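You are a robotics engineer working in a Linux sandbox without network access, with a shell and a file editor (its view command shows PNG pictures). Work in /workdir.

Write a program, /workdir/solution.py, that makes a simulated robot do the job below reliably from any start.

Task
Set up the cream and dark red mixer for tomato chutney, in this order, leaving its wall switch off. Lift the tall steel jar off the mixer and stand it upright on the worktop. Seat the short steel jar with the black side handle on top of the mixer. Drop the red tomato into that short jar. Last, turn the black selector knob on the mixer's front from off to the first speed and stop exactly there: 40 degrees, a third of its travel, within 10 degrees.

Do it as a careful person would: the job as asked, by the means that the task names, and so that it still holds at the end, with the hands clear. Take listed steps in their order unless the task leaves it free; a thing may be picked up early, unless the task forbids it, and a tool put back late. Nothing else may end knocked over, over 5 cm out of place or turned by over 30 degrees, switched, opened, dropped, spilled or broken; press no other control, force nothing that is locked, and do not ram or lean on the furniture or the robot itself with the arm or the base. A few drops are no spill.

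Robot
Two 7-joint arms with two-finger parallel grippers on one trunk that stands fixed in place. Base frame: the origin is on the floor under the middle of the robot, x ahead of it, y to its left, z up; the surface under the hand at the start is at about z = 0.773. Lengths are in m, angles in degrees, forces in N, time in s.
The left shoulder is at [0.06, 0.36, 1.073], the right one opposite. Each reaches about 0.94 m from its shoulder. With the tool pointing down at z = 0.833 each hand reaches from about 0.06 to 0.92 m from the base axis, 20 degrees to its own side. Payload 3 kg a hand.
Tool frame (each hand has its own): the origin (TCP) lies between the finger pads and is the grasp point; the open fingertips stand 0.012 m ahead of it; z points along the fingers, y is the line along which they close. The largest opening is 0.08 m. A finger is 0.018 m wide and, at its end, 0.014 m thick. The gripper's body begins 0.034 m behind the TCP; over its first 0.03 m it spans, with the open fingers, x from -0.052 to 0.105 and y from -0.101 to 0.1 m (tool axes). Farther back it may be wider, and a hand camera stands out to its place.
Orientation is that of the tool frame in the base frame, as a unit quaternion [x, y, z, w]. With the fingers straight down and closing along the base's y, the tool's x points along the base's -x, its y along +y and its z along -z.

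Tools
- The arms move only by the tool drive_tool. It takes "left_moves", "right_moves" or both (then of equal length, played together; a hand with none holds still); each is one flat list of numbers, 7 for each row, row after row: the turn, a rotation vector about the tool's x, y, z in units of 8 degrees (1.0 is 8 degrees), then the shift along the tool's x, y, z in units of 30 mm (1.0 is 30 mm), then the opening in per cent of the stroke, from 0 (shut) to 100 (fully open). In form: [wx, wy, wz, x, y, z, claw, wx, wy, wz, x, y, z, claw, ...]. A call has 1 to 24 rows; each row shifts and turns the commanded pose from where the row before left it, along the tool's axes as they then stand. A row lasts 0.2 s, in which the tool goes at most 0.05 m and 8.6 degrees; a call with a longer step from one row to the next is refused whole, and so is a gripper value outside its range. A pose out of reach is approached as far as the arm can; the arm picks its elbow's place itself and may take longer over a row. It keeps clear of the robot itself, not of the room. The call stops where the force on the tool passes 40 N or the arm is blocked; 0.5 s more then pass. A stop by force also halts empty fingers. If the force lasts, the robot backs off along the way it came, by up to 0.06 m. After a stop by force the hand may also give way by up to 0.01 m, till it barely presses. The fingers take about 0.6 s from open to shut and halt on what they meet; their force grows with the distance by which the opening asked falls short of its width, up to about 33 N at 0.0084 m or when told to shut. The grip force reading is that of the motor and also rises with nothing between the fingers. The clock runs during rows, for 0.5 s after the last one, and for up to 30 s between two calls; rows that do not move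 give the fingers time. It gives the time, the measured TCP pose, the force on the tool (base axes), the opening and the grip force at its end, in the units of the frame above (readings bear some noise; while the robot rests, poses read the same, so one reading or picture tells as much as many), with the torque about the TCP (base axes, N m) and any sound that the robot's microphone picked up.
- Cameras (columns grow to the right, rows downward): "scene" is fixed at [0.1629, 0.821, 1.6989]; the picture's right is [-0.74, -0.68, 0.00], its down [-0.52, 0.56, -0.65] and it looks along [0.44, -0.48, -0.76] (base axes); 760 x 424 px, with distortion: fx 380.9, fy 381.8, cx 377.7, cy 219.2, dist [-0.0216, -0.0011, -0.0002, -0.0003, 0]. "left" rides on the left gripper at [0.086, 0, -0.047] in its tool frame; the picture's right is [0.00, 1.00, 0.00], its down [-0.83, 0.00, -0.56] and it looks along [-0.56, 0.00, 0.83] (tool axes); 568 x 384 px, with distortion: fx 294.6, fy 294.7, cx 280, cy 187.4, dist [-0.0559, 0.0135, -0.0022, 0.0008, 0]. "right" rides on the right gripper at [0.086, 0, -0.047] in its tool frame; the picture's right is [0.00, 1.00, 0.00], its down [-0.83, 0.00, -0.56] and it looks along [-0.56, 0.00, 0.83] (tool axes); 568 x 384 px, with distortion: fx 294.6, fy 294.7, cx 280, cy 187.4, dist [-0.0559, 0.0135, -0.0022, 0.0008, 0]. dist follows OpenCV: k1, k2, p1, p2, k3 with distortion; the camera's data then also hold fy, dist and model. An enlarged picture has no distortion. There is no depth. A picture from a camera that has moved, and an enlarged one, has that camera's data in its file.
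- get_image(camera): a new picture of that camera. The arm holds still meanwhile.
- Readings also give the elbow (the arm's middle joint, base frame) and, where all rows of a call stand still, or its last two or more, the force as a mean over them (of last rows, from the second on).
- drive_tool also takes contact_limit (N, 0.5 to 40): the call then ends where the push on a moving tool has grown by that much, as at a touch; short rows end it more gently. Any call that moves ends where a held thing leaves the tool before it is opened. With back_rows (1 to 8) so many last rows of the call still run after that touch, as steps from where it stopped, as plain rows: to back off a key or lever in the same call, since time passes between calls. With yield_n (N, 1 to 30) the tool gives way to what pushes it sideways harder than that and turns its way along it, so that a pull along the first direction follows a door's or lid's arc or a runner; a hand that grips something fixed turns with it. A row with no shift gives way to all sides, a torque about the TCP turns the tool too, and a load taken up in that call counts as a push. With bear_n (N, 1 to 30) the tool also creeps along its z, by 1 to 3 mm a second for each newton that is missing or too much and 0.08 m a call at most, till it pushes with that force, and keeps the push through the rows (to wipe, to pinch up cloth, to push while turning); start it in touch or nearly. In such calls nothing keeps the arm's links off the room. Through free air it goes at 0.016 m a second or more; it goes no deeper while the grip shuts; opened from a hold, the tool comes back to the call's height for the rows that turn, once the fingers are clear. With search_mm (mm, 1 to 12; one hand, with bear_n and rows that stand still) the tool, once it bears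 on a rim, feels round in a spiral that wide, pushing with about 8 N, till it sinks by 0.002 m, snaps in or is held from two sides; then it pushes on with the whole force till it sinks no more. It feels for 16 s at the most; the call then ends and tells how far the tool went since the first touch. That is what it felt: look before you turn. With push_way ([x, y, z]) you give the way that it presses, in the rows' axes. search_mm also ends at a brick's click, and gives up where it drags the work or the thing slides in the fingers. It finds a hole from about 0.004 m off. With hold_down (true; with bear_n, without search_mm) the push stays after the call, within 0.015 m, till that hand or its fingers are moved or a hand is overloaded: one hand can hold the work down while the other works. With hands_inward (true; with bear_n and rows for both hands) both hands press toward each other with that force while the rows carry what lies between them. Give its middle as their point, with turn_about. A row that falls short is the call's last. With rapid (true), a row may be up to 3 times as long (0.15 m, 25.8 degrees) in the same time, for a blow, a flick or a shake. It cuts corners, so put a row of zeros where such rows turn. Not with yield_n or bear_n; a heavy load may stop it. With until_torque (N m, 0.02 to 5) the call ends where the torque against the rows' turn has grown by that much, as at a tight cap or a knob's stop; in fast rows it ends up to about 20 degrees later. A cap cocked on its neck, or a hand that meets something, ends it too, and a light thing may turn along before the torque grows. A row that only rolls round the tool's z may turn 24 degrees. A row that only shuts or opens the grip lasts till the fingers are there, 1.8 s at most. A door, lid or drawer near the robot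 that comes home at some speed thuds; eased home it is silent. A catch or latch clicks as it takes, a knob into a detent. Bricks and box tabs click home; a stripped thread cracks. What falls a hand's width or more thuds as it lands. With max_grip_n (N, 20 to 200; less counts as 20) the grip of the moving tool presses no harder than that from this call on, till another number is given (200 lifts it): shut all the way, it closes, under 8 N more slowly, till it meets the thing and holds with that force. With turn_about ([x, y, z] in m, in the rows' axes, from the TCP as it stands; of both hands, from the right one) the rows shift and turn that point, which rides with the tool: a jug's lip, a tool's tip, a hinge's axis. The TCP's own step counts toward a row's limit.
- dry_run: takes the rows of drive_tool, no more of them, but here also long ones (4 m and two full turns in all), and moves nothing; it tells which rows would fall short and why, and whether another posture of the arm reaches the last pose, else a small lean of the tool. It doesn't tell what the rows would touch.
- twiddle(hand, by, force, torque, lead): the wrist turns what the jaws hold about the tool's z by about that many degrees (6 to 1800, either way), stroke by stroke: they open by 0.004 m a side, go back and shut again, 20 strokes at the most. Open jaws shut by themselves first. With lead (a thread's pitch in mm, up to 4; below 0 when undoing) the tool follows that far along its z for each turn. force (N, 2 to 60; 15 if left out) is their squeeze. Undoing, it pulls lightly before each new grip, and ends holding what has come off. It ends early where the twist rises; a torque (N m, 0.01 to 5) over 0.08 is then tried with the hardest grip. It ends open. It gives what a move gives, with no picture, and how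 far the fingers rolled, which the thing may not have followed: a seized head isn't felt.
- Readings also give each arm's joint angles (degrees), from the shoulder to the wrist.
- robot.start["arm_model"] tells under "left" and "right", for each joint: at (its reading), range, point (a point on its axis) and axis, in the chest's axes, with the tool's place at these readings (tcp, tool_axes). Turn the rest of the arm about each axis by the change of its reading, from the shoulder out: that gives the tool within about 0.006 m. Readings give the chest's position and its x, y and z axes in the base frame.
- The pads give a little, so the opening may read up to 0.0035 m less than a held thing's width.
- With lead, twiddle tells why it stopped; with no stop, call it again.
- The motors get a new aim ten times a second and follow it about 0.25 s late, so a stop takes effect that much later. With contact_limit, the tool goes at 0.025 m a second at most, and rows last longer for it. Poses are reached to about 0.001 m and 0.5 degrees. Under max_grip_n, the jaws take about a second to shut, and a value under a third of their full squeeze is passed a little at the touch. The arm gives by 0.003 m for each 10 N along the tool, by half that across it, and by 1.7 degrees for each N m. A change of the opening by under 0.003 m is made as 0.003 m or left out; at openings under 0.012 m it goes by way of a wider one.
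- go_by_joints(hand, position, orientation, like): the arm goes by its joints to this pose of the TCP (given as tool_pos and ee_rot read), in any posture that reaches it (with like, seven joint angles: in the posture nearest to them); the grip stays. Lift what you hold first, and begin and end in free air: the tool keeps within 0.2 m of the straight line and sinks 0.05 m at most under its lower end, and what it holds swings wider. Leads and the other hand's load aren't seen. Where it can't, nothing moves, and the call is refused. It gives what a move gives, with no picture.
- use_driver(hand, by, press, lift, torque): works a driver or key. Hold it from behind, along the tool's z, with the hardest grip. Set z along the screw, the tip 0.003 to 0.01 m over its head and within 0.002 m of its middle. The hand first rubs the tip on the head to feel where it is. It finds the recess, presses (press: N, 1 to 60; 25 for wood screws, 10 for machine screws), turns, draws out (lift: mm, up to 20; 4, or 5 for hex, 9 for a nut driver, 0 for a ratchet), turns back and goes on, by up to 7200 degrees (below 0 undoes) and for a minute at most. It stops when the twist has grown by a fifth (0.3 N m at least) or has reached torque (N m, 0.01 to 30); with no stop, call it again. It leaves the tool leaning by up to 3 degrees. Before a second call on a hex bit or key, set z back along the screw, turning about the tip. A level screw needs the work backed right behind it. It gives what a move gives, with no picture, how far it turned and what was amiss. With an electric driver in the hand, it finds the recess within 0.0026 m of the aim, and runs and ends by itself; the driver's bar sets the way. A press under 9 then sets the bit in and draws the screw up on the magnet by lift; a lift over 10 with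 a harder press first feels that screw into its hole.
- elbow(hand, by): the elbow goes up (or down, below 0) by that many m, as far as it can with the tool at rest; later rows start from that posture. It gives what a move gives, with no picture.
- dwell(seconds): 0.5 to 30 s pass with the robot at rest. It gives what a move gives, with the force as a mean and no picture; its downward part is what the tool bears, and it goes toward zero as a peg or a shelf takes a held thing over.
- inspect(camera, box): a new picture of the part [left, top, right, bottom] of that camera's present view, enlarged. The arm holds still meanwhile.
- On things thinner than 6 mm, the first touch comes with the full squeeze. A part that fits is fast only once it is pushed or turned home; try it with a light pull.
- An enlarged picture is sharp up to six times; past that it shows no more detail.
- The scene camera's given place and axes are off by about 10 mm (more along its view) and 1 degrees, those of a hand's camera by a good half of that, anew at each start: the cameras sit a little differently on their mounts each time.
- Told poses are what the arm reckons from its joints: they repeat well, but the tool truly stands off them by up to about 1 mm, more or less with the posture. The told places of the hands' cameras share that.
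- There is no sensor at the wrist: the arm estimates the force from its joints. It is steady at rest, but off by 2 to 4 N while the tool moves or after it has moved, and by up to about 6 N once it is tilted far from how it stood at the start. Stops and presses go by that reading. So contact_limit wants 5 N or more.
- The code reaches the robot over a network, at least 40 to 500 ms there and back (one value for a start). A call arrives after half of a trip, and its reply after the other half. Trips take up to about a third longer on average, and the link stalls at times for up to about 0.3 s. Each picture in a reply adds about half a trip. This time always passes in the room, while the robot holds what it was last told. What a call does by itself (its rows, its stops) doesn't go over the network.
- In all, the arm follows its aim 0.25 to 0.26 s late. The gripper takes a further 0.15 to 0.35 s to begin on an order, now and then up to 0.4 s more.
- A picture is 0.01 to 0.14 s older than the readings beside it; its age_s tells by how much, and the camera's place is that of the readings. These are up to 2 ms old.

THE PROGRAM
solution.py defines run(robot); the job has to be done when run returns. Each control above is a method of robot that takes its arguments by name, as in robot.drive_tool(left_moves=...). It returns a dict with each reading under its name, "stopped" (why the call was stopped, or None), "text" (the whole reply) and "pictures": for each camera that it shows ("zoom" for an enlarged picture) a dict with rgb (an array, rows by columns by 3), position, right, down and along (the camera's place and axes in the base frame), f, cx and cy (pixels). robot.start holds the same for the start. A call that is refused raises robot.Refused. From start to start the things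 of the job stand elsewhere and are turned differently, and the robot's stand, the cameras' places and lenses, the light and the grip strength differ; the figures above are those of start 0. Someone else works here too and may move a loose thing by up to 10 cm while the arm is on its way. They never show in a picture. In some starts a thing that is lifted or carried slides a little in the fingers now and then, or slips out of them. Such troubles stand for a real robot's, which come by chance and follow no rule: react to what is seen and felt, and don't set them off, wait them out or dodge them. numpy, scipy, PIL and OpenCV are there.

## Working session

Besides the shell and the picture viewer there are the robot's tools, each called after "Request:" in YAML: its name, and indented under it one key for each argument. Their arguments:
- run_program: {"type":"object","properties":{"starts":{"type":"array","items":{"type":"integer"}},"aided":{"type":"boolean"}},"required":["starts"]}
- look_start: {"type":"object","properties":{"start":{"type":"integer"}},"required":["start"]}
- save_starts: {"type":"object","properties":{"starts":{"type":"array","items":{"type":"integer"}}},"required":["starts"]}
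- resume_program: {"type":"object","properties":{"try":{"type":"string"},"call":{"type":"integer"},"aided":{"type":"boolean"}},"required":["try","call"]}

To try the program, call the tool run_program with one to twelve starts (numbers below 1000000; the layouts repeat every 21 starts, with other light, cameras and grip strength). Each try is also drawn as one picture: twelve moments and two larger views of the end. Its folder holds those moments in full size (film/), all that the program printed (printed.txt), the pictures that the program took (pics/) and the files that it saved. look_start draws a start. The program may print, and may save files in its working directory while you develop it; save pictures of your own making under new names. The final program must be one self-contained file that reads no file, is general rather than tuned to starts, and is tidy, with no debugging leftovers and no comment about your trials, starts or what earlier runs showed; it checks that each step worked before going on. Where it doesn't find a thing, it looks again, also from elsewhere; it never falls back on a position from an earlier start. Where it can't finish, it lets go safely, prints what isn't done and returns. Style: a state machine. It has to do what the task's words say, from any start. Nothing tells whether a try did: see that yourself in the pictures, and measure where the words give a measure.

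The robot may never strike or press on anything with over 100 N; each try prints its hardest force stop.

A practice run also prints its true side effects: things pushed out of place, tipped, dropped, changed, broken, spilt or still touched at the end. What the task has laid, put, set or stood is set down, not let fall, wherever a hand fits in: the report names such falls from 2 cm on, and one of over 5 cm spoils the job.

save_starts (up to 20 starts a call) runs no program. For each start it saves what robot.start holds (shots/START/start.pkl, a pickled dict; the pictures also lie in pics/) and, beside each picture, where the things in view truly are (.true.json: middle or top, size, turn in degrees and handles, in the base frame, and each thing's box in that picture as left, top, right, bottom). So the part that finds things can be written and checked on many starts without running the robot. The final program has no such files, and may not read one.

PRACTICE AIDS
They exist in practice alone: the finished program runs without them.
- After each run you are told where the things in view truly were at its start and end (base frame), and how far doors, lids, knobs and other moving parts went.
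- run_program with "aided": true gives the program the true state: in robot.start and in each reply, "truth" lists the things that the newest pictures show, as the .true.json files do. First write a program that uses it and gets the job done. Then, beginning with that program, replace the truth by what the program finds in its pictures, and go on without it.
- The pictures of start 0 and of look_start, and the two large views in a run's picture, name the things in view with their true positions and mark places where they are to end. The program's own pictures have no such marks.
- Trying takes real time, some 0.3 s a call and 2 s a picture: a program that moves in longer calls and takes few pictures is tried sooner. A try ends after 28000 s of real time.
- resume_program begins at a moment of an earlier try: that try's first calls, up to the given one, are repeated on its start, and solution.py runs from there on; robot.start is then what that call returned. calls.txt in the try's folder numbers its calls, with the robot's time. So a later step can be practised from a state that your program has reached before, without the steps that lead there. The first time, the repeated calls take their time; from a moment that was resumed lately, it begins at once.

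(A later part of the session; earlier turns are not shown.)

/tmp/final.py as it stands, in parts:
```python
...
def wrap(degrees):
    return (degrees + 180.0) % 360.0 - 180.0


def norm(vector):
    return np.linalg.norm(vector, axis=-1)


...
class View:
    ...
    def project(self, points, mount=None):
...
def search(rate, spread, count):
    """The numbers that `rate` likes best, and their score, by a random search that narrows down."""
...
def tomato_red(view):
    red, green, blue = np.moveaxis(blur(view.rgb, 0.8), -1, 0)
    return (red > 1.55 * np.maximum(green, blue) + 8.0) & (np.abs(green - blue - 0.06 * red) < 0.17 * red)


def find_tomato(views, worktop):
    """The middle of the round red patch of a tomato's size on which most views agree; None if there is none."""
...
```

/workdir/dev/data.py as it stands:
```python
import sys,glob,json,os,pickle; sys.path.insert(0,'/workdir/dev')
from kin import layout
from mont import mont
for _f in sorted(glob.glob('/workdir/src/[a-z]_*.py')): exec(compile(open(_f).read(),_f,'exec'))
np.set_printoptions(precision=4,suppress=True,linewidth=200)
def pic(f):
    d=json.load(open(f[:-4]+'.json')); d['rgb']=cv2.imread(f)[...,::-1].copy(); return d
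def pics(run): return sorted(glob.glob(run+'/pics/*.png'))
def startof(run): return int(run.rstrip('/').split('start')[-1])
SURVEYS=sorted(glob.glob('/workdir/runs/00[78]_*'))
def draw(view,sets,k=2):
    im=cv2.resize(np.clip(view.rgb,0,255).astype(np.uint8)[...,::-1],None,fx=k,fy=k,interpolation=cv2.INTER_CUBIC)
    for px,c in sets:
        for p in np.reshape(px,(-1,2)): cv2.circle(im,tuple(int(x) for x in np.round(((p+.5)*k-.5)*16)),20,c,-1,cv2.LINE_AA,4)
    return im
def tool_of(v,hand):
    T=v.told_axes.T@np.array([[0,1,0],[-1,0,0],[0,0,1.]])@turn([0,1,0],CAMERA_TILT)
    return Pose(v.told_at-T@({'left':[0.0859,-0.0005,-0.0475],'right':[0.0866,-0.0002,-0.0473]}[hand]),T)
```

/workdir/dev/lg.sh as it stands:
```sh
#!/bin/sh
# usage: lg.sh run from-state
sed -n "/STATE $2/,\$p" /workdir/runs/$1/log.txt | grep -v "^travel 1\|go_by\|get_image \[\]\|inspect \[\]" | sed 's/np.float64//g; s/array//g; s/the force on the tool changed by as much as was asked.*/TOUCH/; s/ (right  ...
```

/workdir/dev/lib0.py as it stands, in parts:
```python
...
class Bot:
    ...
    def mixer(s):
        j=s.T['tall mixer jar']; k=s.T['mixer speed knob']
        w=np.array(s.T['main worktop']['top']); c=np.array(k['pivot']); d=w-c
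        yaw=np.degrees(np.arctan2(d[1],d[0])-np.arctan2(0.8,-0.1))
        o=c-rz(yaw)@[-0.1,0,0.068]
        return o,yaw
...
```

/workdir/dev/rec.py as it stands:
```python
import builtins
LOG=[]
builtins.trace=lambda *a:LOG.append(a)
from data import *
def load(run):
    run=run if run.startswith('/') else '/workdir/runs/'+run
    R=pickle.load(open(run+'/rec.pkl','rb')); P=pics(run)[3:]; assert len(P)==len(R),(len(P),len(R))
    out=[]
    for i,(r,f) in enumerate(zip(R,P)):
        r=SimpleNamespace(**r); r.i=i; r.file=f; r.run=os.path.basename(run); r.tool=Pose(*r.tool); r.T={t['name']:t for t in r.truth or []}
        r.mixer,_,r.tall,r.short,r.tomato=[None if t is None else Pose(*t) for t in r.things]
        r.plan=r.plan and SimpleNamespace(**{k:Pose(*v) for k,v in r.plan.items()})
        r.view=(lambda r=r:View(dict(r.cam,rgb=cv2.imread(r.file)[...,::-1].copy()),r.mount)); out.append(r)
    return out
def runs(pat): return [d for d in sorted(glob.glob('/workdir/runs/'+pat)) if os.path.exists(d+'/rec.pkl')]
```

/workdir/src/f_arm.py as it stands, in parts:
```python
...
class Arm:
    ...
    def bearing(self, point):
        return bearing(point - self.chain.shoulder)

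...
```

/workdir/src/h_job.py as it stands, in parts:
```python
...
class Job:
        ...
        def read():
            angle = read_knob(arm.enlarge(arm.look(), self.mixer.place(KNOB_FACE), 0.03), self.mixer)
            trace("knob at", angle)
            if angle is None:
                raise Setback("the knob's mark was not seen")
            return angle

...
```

```bash
cd /workdir && ls runs | tr '\n' ' '; echo; ls dev; cat dev/tom.sh; for d in runs/03[3-9]* runs/04[0-3]*; do echo "$d $(wc -l < $d/printed.txt) $(wc -l < $d/calls.txt)"; done
```

```text
003_start18 004_start4 005_start4 006_start4 007_start0 007_start10 007_start3 007_start9 008_start22 008_start23 008_start26 008_start27 008_start28 008_start29 008_start33 008_start35 008_start36 008_start41 009_start4 010_start4 011_start0 011_start22 012_start0 013_start0 014_start0 015_start0 016_start0 017_start0 018_start4 019_start1 020_start1 021_start1 022_start1 023_start1 024_start1 025_start1 025_start15 025_start4 026_start1 026_start15 026_start4 027_start4 028_start4 029_start4 030_start4 031_start0 031_start2 031_start3 031_start5 031_start6 031_start7 031_start8 031_start9 032_start4 033_start10 033_start11 033_start12 033_start13 033_start14 033_start16 033_start17 033_start9 034_start17 035_start17 036_start17 037_start12 038_start11 039_start9 040_start12 041_start12 042_start12 043_start12 044_start9 045_start10 045_start11 045_start14 045_start16 045_start18 045_start19 046_start0 046_start1 046_start10 046_start18 046_start2 046_start20 047_start45 047_start46 047_start47 047_start48 047_start49 047_start50 047_start51 047_start53 047_start54 047_start55 047_start57 047_start59 
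data.py
e1.py
e2.py
e3.py
e4.py
e5.py
e6.py
e7.py
e8.py
e8_head.py
e9_head.py
ed.py
final.py
fitdims.py
fitmodel.py
kin.py
lg.sh
lib0.py
lst.py
mont.py
rec.py
rel.py
replay.py
sum.sh
t_cal.py
t_dims.py
t_fing.py
t_held.py
t_knob.py
t_mark.py
t_mixer.py
t_on.py
t_ortho.py
t_plan.py
t_prof.py
t_relief.py
t_spot.py
t_survey.py
t_sweep.py
t_things.py
t_tom.py
t_views.py
t_wid.py
tom.sh
z_dev.py
#!/bin/sh
for r in "$@"; do echo "== $r"; awk '/STATE take_tomato/{on=1} /STATE inspect/{on=0} on' /workdir/runs/$r/log.txt | awk '/^squeeze/{g=1} /STATE take/{g=0} /pic/{p=$0} /^squeeze/&&p{print p; p=""} g' | grep -v "^travel\|^    off\|w 0.0[78][0-9]* g" | sed 's/ q \[[^]]*\]//; s/drive . //; s/; the commanded.*//; s/ (right hand)//; s/ (left hand)//; s/get_image//' | cut -c1-130; done
runs/033_start10 7 288
runs/033_start11 3 381
runs/033_start12 1 188
runs/033_start13 0 168
runs/033_start14 1 213
runs/033_start16 0 189
runs/033_start17 1 220
runs/033_start9 0 161
runs/034_start17 0 210
runs/035_start17 0 185
runs/036_start17 0 249
runs/037_start12 0 385
runs/038_start11 0 425
runs/039_start9 0 301
runs/040_start12 0 284
runs/041_start12 0 346
runs/042_start12 0 278
runs/043_start12 0 425
```

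```bash
cd /workdir && for r in 037_start12 041_start12 ; do echo == $r; head -c 5000 runs/$r/log.txt | cut -c1-170; done
```

```text
== 037_start12
idle row [1.  1.  1.  0.9 1.  1.  0.9]
0 1 80 52(1.3s) 51.9/1.2  | 51(1.4s) 51.3/1.8  | 50(1.5s) 50.2/3.8  | 49(1.8s) 44.1/14.8! 48.7/0.1 | 47(1.3s) 47.3/0.9  | 46(1.7s) 46.1/4.1  | 45(1.8s) 42.9/24.7! 44.9/0.
1.5 1 80 44(1.5s) 44.1/1.0  | 43(1.5s) 41.8/3.7  | 42(1.4s) 42.6/1.8  | 41(1.7s) 38.0/21.1! 41.2/0.7
0 1 80 41(1.6s) 37.7/21.0! 41.2/1.0
1.5 1 62 42(1.4s) 38.3/18.6 42.0/1.1 | 41(1.5s) 37.7/20.7! 41.5/0.5
0 1 62 41(1.5s) 41.2/0.7 
== 041_start12
0 ['1.4 47.6/0.0', '1.3 47.6/0.0', '1.4 47.6/0.1', '1.4 47.6/0.0']
1.5 ['1.5 47.6/0.0', '1.5 47.6/0.0', '1.5 47.6/0.1', '1.5 47.6/0.1']
5 ['1.6 47.6/0.0', '1.4 47.6/0.1', '1.4 47.6/0.1', '1.7 47.6/0.1']
10 ['1.5 47.6/0.2', '1.4 47.6/0.0', '1.5 47.6/0.1', '1.4 47.6/0.1']
52 51.6/0.1 z-1 | 51.6/0.1 z-1 | 51.9/0.5 z1 | 51.9/1.1 z1 | 51.9/0.9 z-0 | 51.9/1.0 z0
51 50.8/0.0 z-0 | 50.8/0.0 z0 | 51.3/1.4 z5 | 51.3/2.0 z0 | 51.3/2.4 z2 | 51.3/2.4 z1
50 49.9/0.1 z1 | 50.2/0.4 z2 | 50.2/0.0 z-0 | 50.2/0.3 z-0 | 50.2/0.2 z-0 | 50.2/0.2 z0
49 49.0/0.1 z1 | 49.0/0.0 z0 | 49.0/0.5 z1 | 49.3/0.7 z2 | 49.3/0.7 z2 | 49.3/1.1 z1
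48 48.1/0.0 z1 | 48.1/0.1 z0 | 48.4/0.0 z2 | 44.4/18.2 z2 | 47.8/0.3 z-0 | 47.8/0.2 z-0
47 46.7/0.0 z-1 | 46.7/0.0 z-1 | 46.7/0.1 z-1 | 47.0/0.3 z1 | 47.3/1.3 z1 | 47.3/1.0 z1
49 49.0/0.0 z-0 | 49.0/0.0 z-0 | 49.0/0.2 z-1 | 49.0/0.1 z-2 | 49.0/0.0 z-0 | 49.0/0.1 z-0
48 48.1/0.1 z0 | 48.1/0.0 z2 | 48.1/0.0 z1 | 48.1/0.0 z1 | 48.1/0.0 z2 | 48.1/0.1 z1
50 49.9/0.1 z-0 | 49.9/0.0 z0 | 49.9/0.1 z-0 | 49.9/0.0 z0 | 49.9/0.2 z0 | 49.9/0.1 z1
49 49.0/0.0 z0 | 49.0/0.0 z0 | 49.0/0.1 z1 | 49.0/0.0 z0 | 49.0/0.1 z0 | 49.0/0.0 z0
48 48.1/0.1 z-0 | 48.1/0.1 z0 | 48.1/0.1 z-0 | 48.1/0.2 z-1 | 48.1/0.0 z-0 | 48.1/0.2 z-1
51(1.5s) 51.0/0.1  | 50(1.5s) 49.9/0.0  | 49(1.4s) 49.0/0.1  | 48(1.4s) 48.1/0.1  | 47(1.5s) 47.3/1.3  | 46(1.6s) 42.0/18.0! 45.8/0.2 | 51(1.4s) 51.0/0.0  | 50(1.5s) 49.9
```

```bash
cd /workdir && wc -c runs/03[4-9]*/log.txt runs/04[0-3]*/log.txt; for r in 038_start11 039_start9 040_start12; do echo == $r; head -c 3500 runs/$r/log.txt; done; ls runs/040_start12
```

```text
 2730 runs/034_start17/log.txt
  908 runs/035_start17/log.txt
  870 runs/036_start17/log.txt
  537 runs/037_start12/log.txt
  637 runs/038_start11/log.txt
  742 runs/039_start9/log.txt
  891 runs/040_start12/log.txt
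 1618 runs/041_start12/log.txt
 1032 runs/042_start12/log.txt
 1062 runs/043_start12/log.txt
11027 total
== 038_start11
idle row [0.8 0.9 0.8 0.8 0.9 0.8 0.9]
0 1 80 50(1.3s) 50.2/1.3  | 49(1.4s) 49.6/2.1  | 48(1.2s) 48.7/4.2  | 47(1.2s) 48.4/5.3  | 46(2.0s) 47.6/8.3 
1.5 1 80 52(1.4s) 51.9/1.0  | 51(1.4s) 51.3/1.4  | 50(1.3s) 50.8/3.0  | 49(1.3s) 49.9/4.9  | 48(1.4s) 49.6/5.1  | 47(1.4s) 49.0/8.2 
0 1 80 50(1.4s) 50.5/1.3  | 49(1.2s) 49.9/2.8  | 48(1.3s) 49.0/4.4  | 47(1.2s) 48.7/5.3  | 46(1.8s) 47.8/9.7 
1.5 1 62 54(1.3s) 54.5/1.0  | 53(1.6s) 52.8/3.7!  | 52(1.4s) 53.1/3.8  | 51(1.3s) 51.9/7.2  | 50(1.3s) 51.6/8.2 
0 1 62 51(1.3s) 51.3/1.4  | 50(1.5s) 49.9/3.9!  | 49(1.2s) 49.9/3.4  | 48(1.3s) 49.3/4.9  | 47(2.0s) 48.7/6.4  | 46(2.0s) 48.1/9.2 
== 039_start9
idle row [0.9 0.9 1.  0.8 1.  0.8 0.9]
0 1 80 54(1.5s) 54.2/1.6!  | 53(1.2s) 53.6/2.4  | 52(1.4s) 52.8/3.4  | 51(1.4s) 52.2/5.6  | 50(1.5s) 51.8/6.8  | 49(1.3s) 51.4/9.0 
1.5 1 80 51(1.4s) 51.4/1.2  | 50(1.4s) 50.8/2.8  | 49(1.4s) 49.7/4.8  | 48(1.5s) 49.3/6.1  | 47(1.4s) 49.0/7.4 
0 1 80 50(1.4s) 50.0/0.9  | 49(1.4s) 49.3/1.3  | 48(1.3s) 48.6/2.9  | 47(1.3s) 47.9/4.6  | 46(1.5s) 47.6/5.5  | 45(1.3s) 46.9/8.7 
1.5 1 62 51(1.3s) 51.4/1.8  | 50(1.4s) 45.1/18.3! 50.0/0.1 | 48(1.4s) 46.9/4.2  | 47(1.5s) 47.6/2.7  | 46(1.5s) 46.9/5.1  | 45(1.4s) 46.5/5.6  | 44(1.5s) 46.2/6.8  | 43(1.4s) 45.8/10.9 
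0 1 62 48(1.1s) 48.3/1.1  | 47(1.6s) 42.3/19.7! 47.3/0.0 | 44(1.5s) 42.7/4.1  | 43(1.4s) 43.4/2.8  | 42(2.1s) 42.7/3.0!  | 41(1.3s) 42.3/5.7 
== 040_start12
45(2.2s) 46.7/11.4  | 44(2.5s) 45.5/8.4  | 45(1.6s) 46.4/5.6  | 44(2.2s) 45.5/8.3  | 43(2.1s) 45.2/10.7  | 45(1.4s) 45.5/12.3 41.2/17.5!
45(1.4s) 45.2/0.1  | 44(1.8s) 42.9/4.0  | 45(1.5s) 45.2/0.5  | 44(1.9s) 42.9/3.8  | 43(1.6s) 39.4/19.6! 43.2/0.7 | 45(1.5s) 45.2/0.0 
45(1.8s) 44.9/0.1  | 44(1.5s) 44.1/0.0  | 45(1.6s) 44.9/0.1  | 44(1.5s) 44.1/0.0  | 43(1.5s) 43.2/0.0  | 45(1.6s) 45.2/0.0 
45(1.7s) 44.9/0.0  | 44(1.5s) 44.1/0.0  | 45(1.6s) 44.9/0.0  | 44(1.6s) 44.1/0.0  | 43(1.8s) 43.2/0.2  | 45(1.6s) 45.2/0.0 
45(1.5s) 44.9/0.1  | 44(1.5s) 44.1/0.1  | 45(1.6s) 44.9/0.1  | 44(1.6s) 44.1/0.0  | 43(1.6s) 43.2/0.7  | 45(1.6s) 45.2/0.1 
45(1.6s) 44.9/0.0  | 44(1.6s) 44.1/0.1  | 45(1.5s) 44.9/0.1  | 44(1.5s) 44.1/0.0  | 43(1.7s) 43.2/0.3  | 45(1.8s) 45.2/0.0 
45(1.6s) 44.9/0.1  | 44(1.7s) 44.1/0.2  | 45(1.8s) 44.9/0.1  | 44(1.5s) 44.1/0.0  | 43(1.7s) 43.2/0.6  | 45(1.4s) 45.2/0.1 
calls.txt
film
film.png
log.txt
printed.txt
solution.py
```

```bash
cd /workdir && cat > dev/t_sq.py <<'EOF'
import glob,re,sys
for d in sorted(sum((glob.glob('/workdir/runs/'+p) for p in sys.argv[1:]),[])):
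    L=open(d+'/log.txt').read().split('\n')
    out=[];on=False
    for i,l in enumerate(L):
        if l.startswith('STATE take_tomato'): on=True; out.append('\n   '); sq=False
        if l.startswith('STATE inspect') or l.startswith('STATE recover'): on=False
        if not on: continue
        if l.startswith('  pic'):
            m=re.search(r"\], (-?[\d.]+), (\d+),",l); pic='yaw%s tilt%s'%m.groups() if m else ''
        if l.startswith('squeeze'):
            x=[float(v) for v in l.split()[1:]]
            if not sq: out.append(pic)
            sq=True
            if max(x[2:])>0.35: out.append('%.0f>%.1f/%s'%(1000*x[0],1000*x[1],','.join('%g'%v for v in x[2:])))
            last=i
            if x[3]>4.5:
                out.append('|')
                for l2 in L[i+1:i+12]:
                    m=re.search(r' w ([\d.]+) g ([\d.]+)',l2)
                    if l2.startswith('squeeze') or (m and float(m[1])>.056): break
                    if m: out.append('%.1f/%s'%(1000*float(m[1]),m[2]))
    print(d.split('/')[-1],' '.join(out))
EOF
python dev/t_sq.py '04[5-7]*' | cut -c1-200; cat dev/t_wid.py | head -40; python - <<'EOF'
import json,glob
s=set()
for f in glob.glob('/workdir/shots/*/pics/*.true.json')+glob.glob('/workdir/shots/*/*.true.json'):
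    j=json.load(open(f))
    for t in (j if isinstance(j,list) else j.get('things',[])):
        if 'tomato' in t['name']: s.add((str(t.get('size')),t.get('tilt')))
print(s)
EOF
```

```text
045_start10 
045_start11 
    yaw144.0 tilt22 51>51.0/0.7,1,0.6 45>46.7/10.6,11.2,11.5 | 46.7/10.9 46.7/11.4 46.7/10.4 46.7/10.7 46.7/11.3
045_start14 
    yaw42.0 tilt22 51>51.0/0.2,0.4,0 48>48.0/0.5,0.9,1.2 43>44.7/10.2,10.8,10.5 | 44.7/10.6 44.7/9.5 44.7/10.0 44.7/9.9 44.5/9.8 55.4/0.0 55.4/0.0 55.4/0.1
045_start16 
    yaw117.0 tilt22 51>51.1/1.1,1,0.4 46>48.2/7.9,7.7,8 | 48.2/7.6 48.2/7.2 48.2/8.1 48.2/7.3
045_start18 
    
    
    
    
    
   
045_start19 
    yaw108.0 tilt22 51>51.3/0.3,1.1,0.5 45>47.8/10.1,10.4,10.5 | 47.8/9.6 47.8/10.2 47.8/10.2 47.8/9.8 47.8/9.8
046_start0 
    yaw-83.0 tilt22 51>51.2/0.7,0.9,0.6 45>48.0/9.2,9.8,9.2 | 48.0/9.2 48.0/8.9 48.0/9.4 48.0/9.0
046_start1 
    yaw14.0 tilt22 51>50.9/0.6,0.3,0.2 50>50.1/1.4,1.1,1.4 45>47.0/12,12.9,12.6 | 47.0/12.7 47.0/12.0 47.0/12.6 47.0/12.6
046_start10 
    yaw86.0 tilt22 54>53.6/0.5,0,0.5 48>49.2/9.6,9.1,9.1 | 49.2/9.3 49.2/8.7 49.2/8.9 49.2/9.1
046_start18 
    yaw-68.0 tilt22 52>51.6/0.9,0.2,1 47>48.9/6.9,6.6,7.3 | 48.9/7.0 48.9/7.2 48.9/7.0 48.9/6.7 48.9/6.6
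046_start2 
    yaw-58.0 tilt22 54>53.6/0.1,0.1,0.6 52>51.7/0.1,0.2,0.4 51>51.0/1.1,1.2,0.8 46>47.6/8,11.1,11.4 | 46.9/11.1 47.3/9.4 47.3/9.2 47.3/8.9
046_start20 
    yaw-38.0 tilt22 55>55.2/0.5,0.8,0.7 49>51.5/12.1,11.7,11.7 | 51.5/12.2 51.5/12.0 51.5/11.7 51.5/12.4
047_start45 
    yaw106.0 tilt22 52>52.2/0.2,1.4,0.9 47>49.2/9,9.1,9.6 | 46.8/0.1 
    yaw141.0 tilt22 51>51.0/0.3,1.2,0.7 45>47.7/12.9,12.7,13.4 | 47.7/12.9 47.7/12.6 47.7/12.6 47.7/13.0 47.7/13.1
047_start46 
    yaw-169.0 tilt22 55>54.9/0.3,0.5,0 54>52.7/4.1,4.3,4.3 51>46.5/21.9,0.7,0.6 45>47.1/13,16,15.8 | 44.6/0.2 
    yaw-173.0 tilt38 52>51.8/0.5,0.9,0.9 47>48.7/10.7,10.5,10.3 | 48.7/10.0 48.0/8.1 48.0/8.2 48.0/8.5
047_start47 
    yaw158.0 tilt22 51>51.1/0.4,0.3,0.3 50>50.4/1,1.4,1.3 45>47.5/11.3,10.6,10.6 | 47.5/11.3 47.5/10.8 47.5/10.9 47.5/11.3 47.5/10.7
047_start48 
    yaw113.0 tilt22 52>51.8/0.4,0.3,0.4 51>51.1/1.2,1.5,1 46>48.2/9.5,9.2,9.1 | 48.2/9.0 48.2/8.7 48.2/9.1 48.2/9.6 48.2/9.5
047_start49 
    yaw-144.0 tilt22 51>50.9/0.7,0.8,0.5 45>47.4/14.1,13.7,13.9 | 47.4/14.3 45.1/0.1 
    yaw-135.0 tilt22 51>51.2/0.2,0.4,0.4 50>49.3/4,4.3,4.7 47>48.3/7.7,8.1,8.3 | 48.3/7.9 48.3/7.8 48.3/8.3 48.3/7.8 48.3/8.1
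047_start50 
    yaw-155.0 tilt22 52>51.9/0.7,1,0.9 47>48.8/7.7,7.5,7.4 | 48.8/7.2 48.8/7.1 48.8/7.5 48.8/7.6 48.8/7.6
047_start51 
    yaw40.0 tilt22 54>54.0/0.4,0.7,0.4 53>53.3/1.5,1.3,0.9 48>50.0/11.7,11.6,11.9 | 50.0/11.1 50.0/11.7 50.0/11.9 50.0/11.3 50.0/11.6
047_start53 
    yaw144.0 tilt22 51>51.0/0.5,0.2,0.6 45>47.1/9.6,9.9,9.2 | 47.1/9.8 47.1/9.6 47.1/9.7 47.1/9.2 47.1/9.7
047_start54 
    yaw94.0 tilt22 52>52.1/0.6,0.9,0.5 46>48.8/10,10.2,10.2 | 48.8/10.3 45.4/0.1 
    yaw-119.0 tilt166 51>51.3/1.3,0.1,1 46>48.4/10.1,10.3,9.7 | 48.4/10.3 48.4/9.9 48.4/10.1 48.2/9.9
047_start55 
    yaw110.0 tilt22 52>52.0/0.1,0.5,0 51>51.0/0,0.5,0.2 50>49.3/4.9,4.7,4.4 | 49.3/5.1 49.3/4.2 49.3/4.5 49.3/4.6
047_start57 
    yaw-99.0 tilt22 53>53.4/0.3,17.2,0.5 | 47>49.3/10.4,10.5,11 | 49.3/10.6 49.3/10.7 49.3/10.6 49.3/10.6 49.3/10.2
047_start59 
    yaw49.0 tilt22 50>50.2/1.4,0.4,1 45>46.8/11,11.4,11.4 | 46.8/10.9 46.8/10.3 46.4/9.1 46.4/9.4
from rec import *
import re
for d in runs('03[13]*'):
    R=load(d); txt=open(d+'/log.txt').read()
    for part in txt.split('STATE take_tomato')[1:]:
        part=part.split('STATE')[0]
        sq=np.array([[float(x) for x in l.split()[1:]] for l in part.split('\n') if l.startswith('squeeze')])
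        ids=[int(x) for x in re.findall(r'pic (\d+)',part)]
        if not len(sq): continue
        out=[]
        for i in ids:
            r=R[i]; v=r.view(); m=find_tomato([v],r.mixer.origin[2])
            mask=ndimage.binary_opening(ndimage.binary_fill_holes(tomato_red(v)),iterations=2)
            lab,_=ndimage.label(mask); p=v.project(m).astype(int); ys,xs=np.nonzero(lab==lab[p[1],p[0]])
            rays=v.rays(np.c_[xs,ys].astype(float)); tr=np.array(r.T['ripe tomato']['centre'])
            out.append('%.1f (%.1f)'%(1000*norm(m-v.at)*np.ptp(rays@r.tool.axes[:,1]),1000*norm(tr-v.at)*np.ptp(rays@r.tool.axes[:,1])))
        t=sq[(sq[:,2]>0.8)&(sq[:,2]<9)]
        print(r.run,*out,'contact',(1000*t[:,1]+t[:,2]/1.8).round(1), 'tilt',r.T['ripe tomato']['tilt'])
{('[0.052, 0.052, 0.046]', 22)}
```

```bash
cd /workdir/dev && cat rec.py && cat > t_wid.py <<'EOF'
from rec import *
import re
rows=[]
for d in runs('04[5-7]*'):
    R=load(d); txt=open(d+'/log.txt').read()
    for part in txt.split('STATE take_tomato')[1:]:
        part=part.split('STATE')[0]
        sq=np.array([[float(x) for x in l.split()[1:]] for l in part.split('\n') if l.startswith('squeeze')])
        ids=[int(x) for x in re.findall(r'pic (\d+)',part)]
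        if not len(sq): continue
        out=[]
        for i in ids:
            r=R[i]; v=r.view(); m=find_tomato([v],r.mixer.origin[2])
            mask=ndimage.binary_opening(ndimage.binary_fill_holes(tomato_red(v)),iterations=2)
            lab,_=ndimage.label(mask); p=v.project(m).astype(int); ys,xs=np.nonzero(lab==lab[p[1],p[0]])
            rays=v.rays(np.c_[xs,ys].astype(float)); tr=np.array(r.T['ripe tomato']['centre'])
            out+=[1000*norm(m-v.at)*np.ptp(rays@r.tool.axes[:,1]),1000*norm(tr-v.at)*np.ptp(rays@r.tool.axes[:,1])]
        f=np.median(sq[:,2:],1); first=sq[f>0.45][0]; last=sq[-1]
        T=r.T['ripe tomato']
        g=r.plan['grip'] if isinstance(r.plan,dict) else r.plan.grip
        rel=wrap(2*(bearing(r.tool.axes[:,1])-T['yaw']))/2
        row=out+[1000*first[1]+np.median(first[2:])/2.4,1000*last[1]+f[-1]/2.4]
        rows.append(row)
        print('%-12s'%r.run,np.round(row,1),'tilt',T['tilt'],'rel',round(rel))
rows=np.array(rows)
for k in range(5): print(k,(rows[:,k]-rows[:,5]).mean().round(2),(rows[:,k]-rows[:,5]).std().round(2))
print(rows[:,5].mean(),rows[:,5].std())
EOF
python t_wid.py
```

```text
import builtins
LOG=[]
builtins.trace=lambda *a:LOG.append(a)
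from data import *
def load(run):
    run=run if run.startswith('/') else '/workdir/runs/'+run
    R=pickle.load(open(run+'/rec.pkl','rb')); P=pics(run)[3:]; assert len(P)==len(R),(len(P),len(R))
    out=[]
    for i,(r,f) in enumerate(zip(R,P)):
        r=SimpleNamespace(**r); r.i=i; r.file=f; r.run=os.path.basename(run); r.tool=Pose(*r.tool); r.T={t['name']:t for t in r.truth or []}
        r.mixer,_,r.tall,r.short,r.tomato=[None if t is None else Pose(*t) for t in r.things]
        r.plan=r.plan and SimpleNamespace(**{k:Pose(*v) for k,v in r.plan.items()})
        r.view=(lambda r=r:View(dict(r.cam,rgb=cv2.imread(r.file)[...,::-1].copy()),r.mount)); out.append(r)
    return out
def runs(pat): return [d for d in sorted(glob.glob('/workdir/runs/'+pat)) if os.path.exists(d+'/rec.pkl')]
045_start11  [52.6 53.  52.3 52.8 51.3 51.4] tilt 22 rel -39
045_start14  [52.1 52.2 51.7 51.9 48.4 49.1] tilt 22 rel -44
045_start16  [53.8 54.3 53.6 54.3 51.5 51.5] tilt 22 rel 11
045_start19  [53.2 53.6 53.6 54.3 51.5 52.1] tilt 22 rel 14
046_start0   [54.3 54.6 54.2 54.6 51.5 51.8] tilt 22 rel 13
046_start1   [51.8 51.8 51.8 51.8 50.7 52.2] tilt 22 rel -67
046_start10  [55.3 55.3 55.1 55.2 53.8 53. ] tilt 22 rel 36
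046_start18  [53.  53.1 52.7 52.7 52.  51.8] tilt 22 rel -86
046_start2   [52.2 52.6 51.7 52.4 51.5 52.2] tilt 22 rel -32
046_start20  [56.3 57.1 55.6 56.9 55.5 56.4] tilt 22 rel 53
047_start45  [54.4 54.8 54.2 54.7 52.6 53. ] tilt 22 rel 0
047_start45  [53.3 53.7 52.6 53.1 51.3 53.1] tilt 22 rel -34
047_start46  [55.5 55.9 55.8 56.3 54.5 53.7] tilt 22 rel 71
047_start46  [53.4 53.6 53.8 54.  52.2 53.1] tilt 38 rel 75
047_start47  [52.9 53.2 52.5 52.8 50.9 51.9] tilt 22 rel -38
047_start48  [53.6 54.  52.9 53.6 51.6 52. ] tilt 22 rel 9
047_start49  [53.6 53.8 53.2 53.3 51.2 53.2] tilt 22 rel 24
047_start49  [54.2 54.4 53.6 53.8 51.1 51.7] tilt 22 rel 12
047_start50  [54.8 54.9 54.3 54.5 52.3 51.9] tilt 22 rel -89
047_start51  [55.5 55.8 55.4 55.7 53.8 54.9] tilt 22 rel 41
047_start53  [52.3 52.5 52.7 53.  51.2 51.1] tilt 22 rel -39
047_start54  [53.  53.3 52.2 53.  52.4 53. ] tilt 22 rel -6
047_start54  [53.2 52.6 53.3 52.4 51.7 52.6] tilt 166 rel 28
047_start55  [54.3 54.5 53.8 54.1 51.3 51.3] tilt 22 rel 19
047_start57  [54.  54.6 53.9 54.7 53.6 53.7] tilt 22 rel 40
047_start59  [51.3 51.6 51.4 52.  50.6 51.6] tilt 22 rel -60
0 1.18 1.06
1 1.46 1.05
2 0.95 1.08
3 1.34 1.05
4 -0.51 0.69
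52.43076923076922 1.3373033229281956
```

```bash
cd /workdir/dev && cat >> t_wid.py <<'EOF'
EOF
sed -i 's/1000\*last\[1\]+f\[-1\]\/2.4\]/1000*last[1]+f[-1]\/2.4,1000*last[0],f[-1]]/' t_wid.py && cat >> t_wid.py <<'EOF'
w=rows[:,[0,2]].mean(1)
for g in (0,0.5,0.75,1):
    F=rows[:,7]+1.5*(rows[:,6]-(46+g*(w-53.5))); print(g,F.mean().round(1),F.std().round(2),np.sort(F).round(1))
EOF
python t_wid.py | tail -8; grep -n "^held\|^fit\|short jar down\|STATE seat" ../runs/047_start53/log.txt | cut -c1-150; ./lg.sh 047_start53 seat_short_jar 60 220 | grep pic
```

```text
2 0.95 1.08
3 1.34 1.05
4 -0.51 0.69
52.43076923076922 1.3373033229281956
0 10.5 2.26 [ 6.   7.7  7.9  8.1  8.4  8.9  9.   9.1  9.2  9.6  9.7  9.9 10.1 10.2 10.6 10.7 11.1 11.1 11.4 12.  12.  12.1 12.4 14.3 14.7 16.2]
0.5 10.5 1.86 [ 7.1  7.2  7.7  8.2  8.9  8.9  9.   9.3  9.4  9.7 10.  10.3 10.3 10.5 10.8 10.9 11.5 11.7 11.8 11.9 12.3 12.4 12.5 12.7 13.2 14.4]
0.75 10.5 1.81 [ 6.9  7.6  7.8  7.8  9.   9.1  9.2  9.2  9.5  9.7 10.  10.1 10.2 10.3 10.9 11.2 11.5 11.9 11.9 12.  12.3 12.5 12.5 12.8 13.  13.5]
1 10.5 1.86 [ 6.6  7.4  7.6  8.5  9.   9.1  9.4  9.5  9.5  9.6  9.6  9.9 10.3 10.4 11.1 11.3 11.3 11.6 11.8 11.8 12.2 12.5 12.6 13.1 13.4 13.6]
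123:STATE seat_short_jar
126:fit 1.307 [0.6273] [0.6818]
127:held [0.0215 0.0205 0.0586] 3.1963 -149.5239 moved [-0.0008  0.0052 -0.0009]
130:fit 1.059 [0.6407] [0.4118]
131:held [0.0175 0.0133 0.062 ] 2.0361 -149.572 moved [ 0.0011 -0.0022  0.0035]
139:fit 0.9618 [0.6453] [0.3149]
140:held [0.014  0.0005 0.0189] 7.6278 -149.1849 moved [-0.009   0.002  -0.0123]
141:short jar down 0.0255
145:fit 1.3406 [0.6265] [0.718]
146:held [0.0234 0.0172 0.0568] 2.3224 -149.4434 moved [0.008  0.0003 0.0079]
149:fit 1.069 [0.6341] [0.4253]
150:held [0.0175 0.0122 0.0628] 2.1728 -149.5459 moved [ 0.0009 -0.0028  0.0041]
158:fit 0.9517 [0.657] [0.301]
159:held [0.0134 0.0031 0.0186] 7.6373 -149.1681 moved [-0.0089  0.004  -0.0124]
160:short jar down 0.0255
164:fit 1.3317 [0.6289] [0.7046]
165:held [0.0224 0.018  0.0568] 2.2104 -149.5401 moved [ 0.0083 -0.0016  0.0087]
168:fit 1.0543 [0.6361] [0.4134]
169:held [0.0175 0.0137 0.0624] 1.8374 -149.5978 moved [ 0.001  -0.002   0.0035]
177:fit 1.0395 [0.6484] [0.4088]
178:held [0.0125 0.0042 0.0194] 5.5975 -149.4246 moved [-0.0044  0.0052 -0.0091]
179:short jar down 0.0253
183:fit 1.3027 [0.6296] [0.6741]
184:held [0.023  0.0169 0.0572] 2.1228 -149.7195 moved [ 0.0033 -0.0029  0.0048]
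187:fit 1.095 [0.6301] [0.4697]
188:held [0.0198 0.0161 0.06  ] 0.2711 -149.6802 moved [0.0001 0.     0.0006]
196:fit 1.1346 [0.6171] [0.5229]
197:held [0.0001 0.0006 0.0009] 1.953 -149.6255 moved [-0.0031  0.0013 -0.0036]
198:short jar down 0.0027
  pic 26 get_image [('small mixer jar', [0.887, -0.372, 1.035], -145.0, 4, None, [0.977, 1.093])]
  pic 27 get_image [('small mixer jar', [0.885, -0.375, 1.036], -145.0, 1, None, [0.981, 1.09])]
  pic 28 get_image [('small mixer jar', [0.867, -0.39, 0.998], -145.0, 3, None, [0.941, 1.056])]
  pic 29 get_image [('small mixer jar', [0.887, -0.374, 1.033], -145.0, 3, None, [0.976, 1.09])]
  pic 30 get_image [('small mixer jar', [0.885, -0.375, 1.037], -145.0, 1, None, [0.983, 1.091])]
  pic 31 get_image [('small mixer jar', [0.866, -0.389, 0.999], -145.0, 3, None, [0.942, 1.056])]
  pic 32 get_image [('small mixer jar', [0.886, -0.373, 1.033], -145.0, 3, None, [0.976, 1.09])]
  pic 33 get_image [('small mixer jar', [0.885, -0.374, 1.036], -145.0, 1, None, [0.982, 1.091])]
  pic 34 get_image [('small mixer jar', [0.871, -0.389, 0.999], -145.0, 3, None, [0.942, 1.056])]
  pic 35 get_image [('small mixer jar', [0.886, -0.374, 1.033], -145.0, 3, None, [0.976, 1.09])]
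```

```bash
cd /workdir/dev && cat t_held.py; cat mont.py; python - <<'EOF'
from rec import *
R=load('047_start53')
ims=[cv2.imread(R[i].file) for i in (26,27,28,36)]
cv2.imwrite('/tmp/m.png',cv2.resize(np.vstack([np.hstack(ims[:2]),np.hstack(ims[2:])]),None,fx=1.3,fy=1.3))
EOF
```

```text
from rec import *
ims=[]; E=[]
for run in sum([runs(a) for a in sys.argv[1:]],[]):
    R=load(run); n=0
    for r in R:
        if r.state!='seat_short_jar' or n>2: continue
        held=r.plan.grip.inverse()@r.short
        n+=1; v=r.view(); LOG.clear(); j=fit_held_jar(v,r.tool,r.tool@held); T=r.T.get('small mixer jar')
        print(r.run,r.i,'p%.0f'%(r.tool.tilt-90),np.hstack(LOG[-1][1:]).round(2),None if j is None else 'foot %s tilt %.1f grip %.4f'%((1000*r.mixer.local(j.origin)).round(1),j.tilt,j.local(r.tool.origin)[2]), '' if not(j and T) else 'err %s true tilt %d'%(((j.place([.0245,0,.0525])-T['centre'])*1000).round(1),T['tilt']))
        j=j or r.tool@held
        ims.append(draw(v,[(v.project(j.place(circle(*c)[0])),(0,255,0)) for c in ((JAR['fb'],0),(JAR['ro'],.105),(JAR['ri'],.105))],1))
mont(ims[:9],'/workdir/view/held.jpg',3)
import sys,cv2,numpy as np,os
def mont(files,out,cols=2,w=None,label=True):
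    ims=[cv2.imread(f) if isinstance(f,str) else f for f in files]
    if w: ims=[cv2.resize(i,(w,int(i.shape[0]*w/i.shape[1])),interpolation=cv2.INTER_AREA if w<i.shape[1] else cv2.INTER_CUBIC) for i in ims]
    H=max(i.shape[0] for i in ims); W=max(i.shape[1] for i in ims)
    rows=(len(ims)+cols-1)//cols
    M=np.zeros((rows*H,cols*W,3),np.uint8)
    for k,i in enumerate(ims):
        i=i.copy()
        if label and isinstance(files[k],str): cv2.putText(i,files[k].replace('runs/','').replace('pics/','')[-34:],(3,14),0,0.45,(0,255,255),1)
        M[k//cols*H:k//cols*H+i.shape[0],k%cols*W:k%cols*W+i.shape[1]]=i
    cv2.imwrite(out,M,[cv2.IMWRITE_JPEG_QUALITY,92] if out.endswith('jpg') else [])
if __name__=='__main__':
    mont(sys.argv[4:],sys.argv[1],int(sys.argv[2]),int(sys.argv[3]) or None)
```

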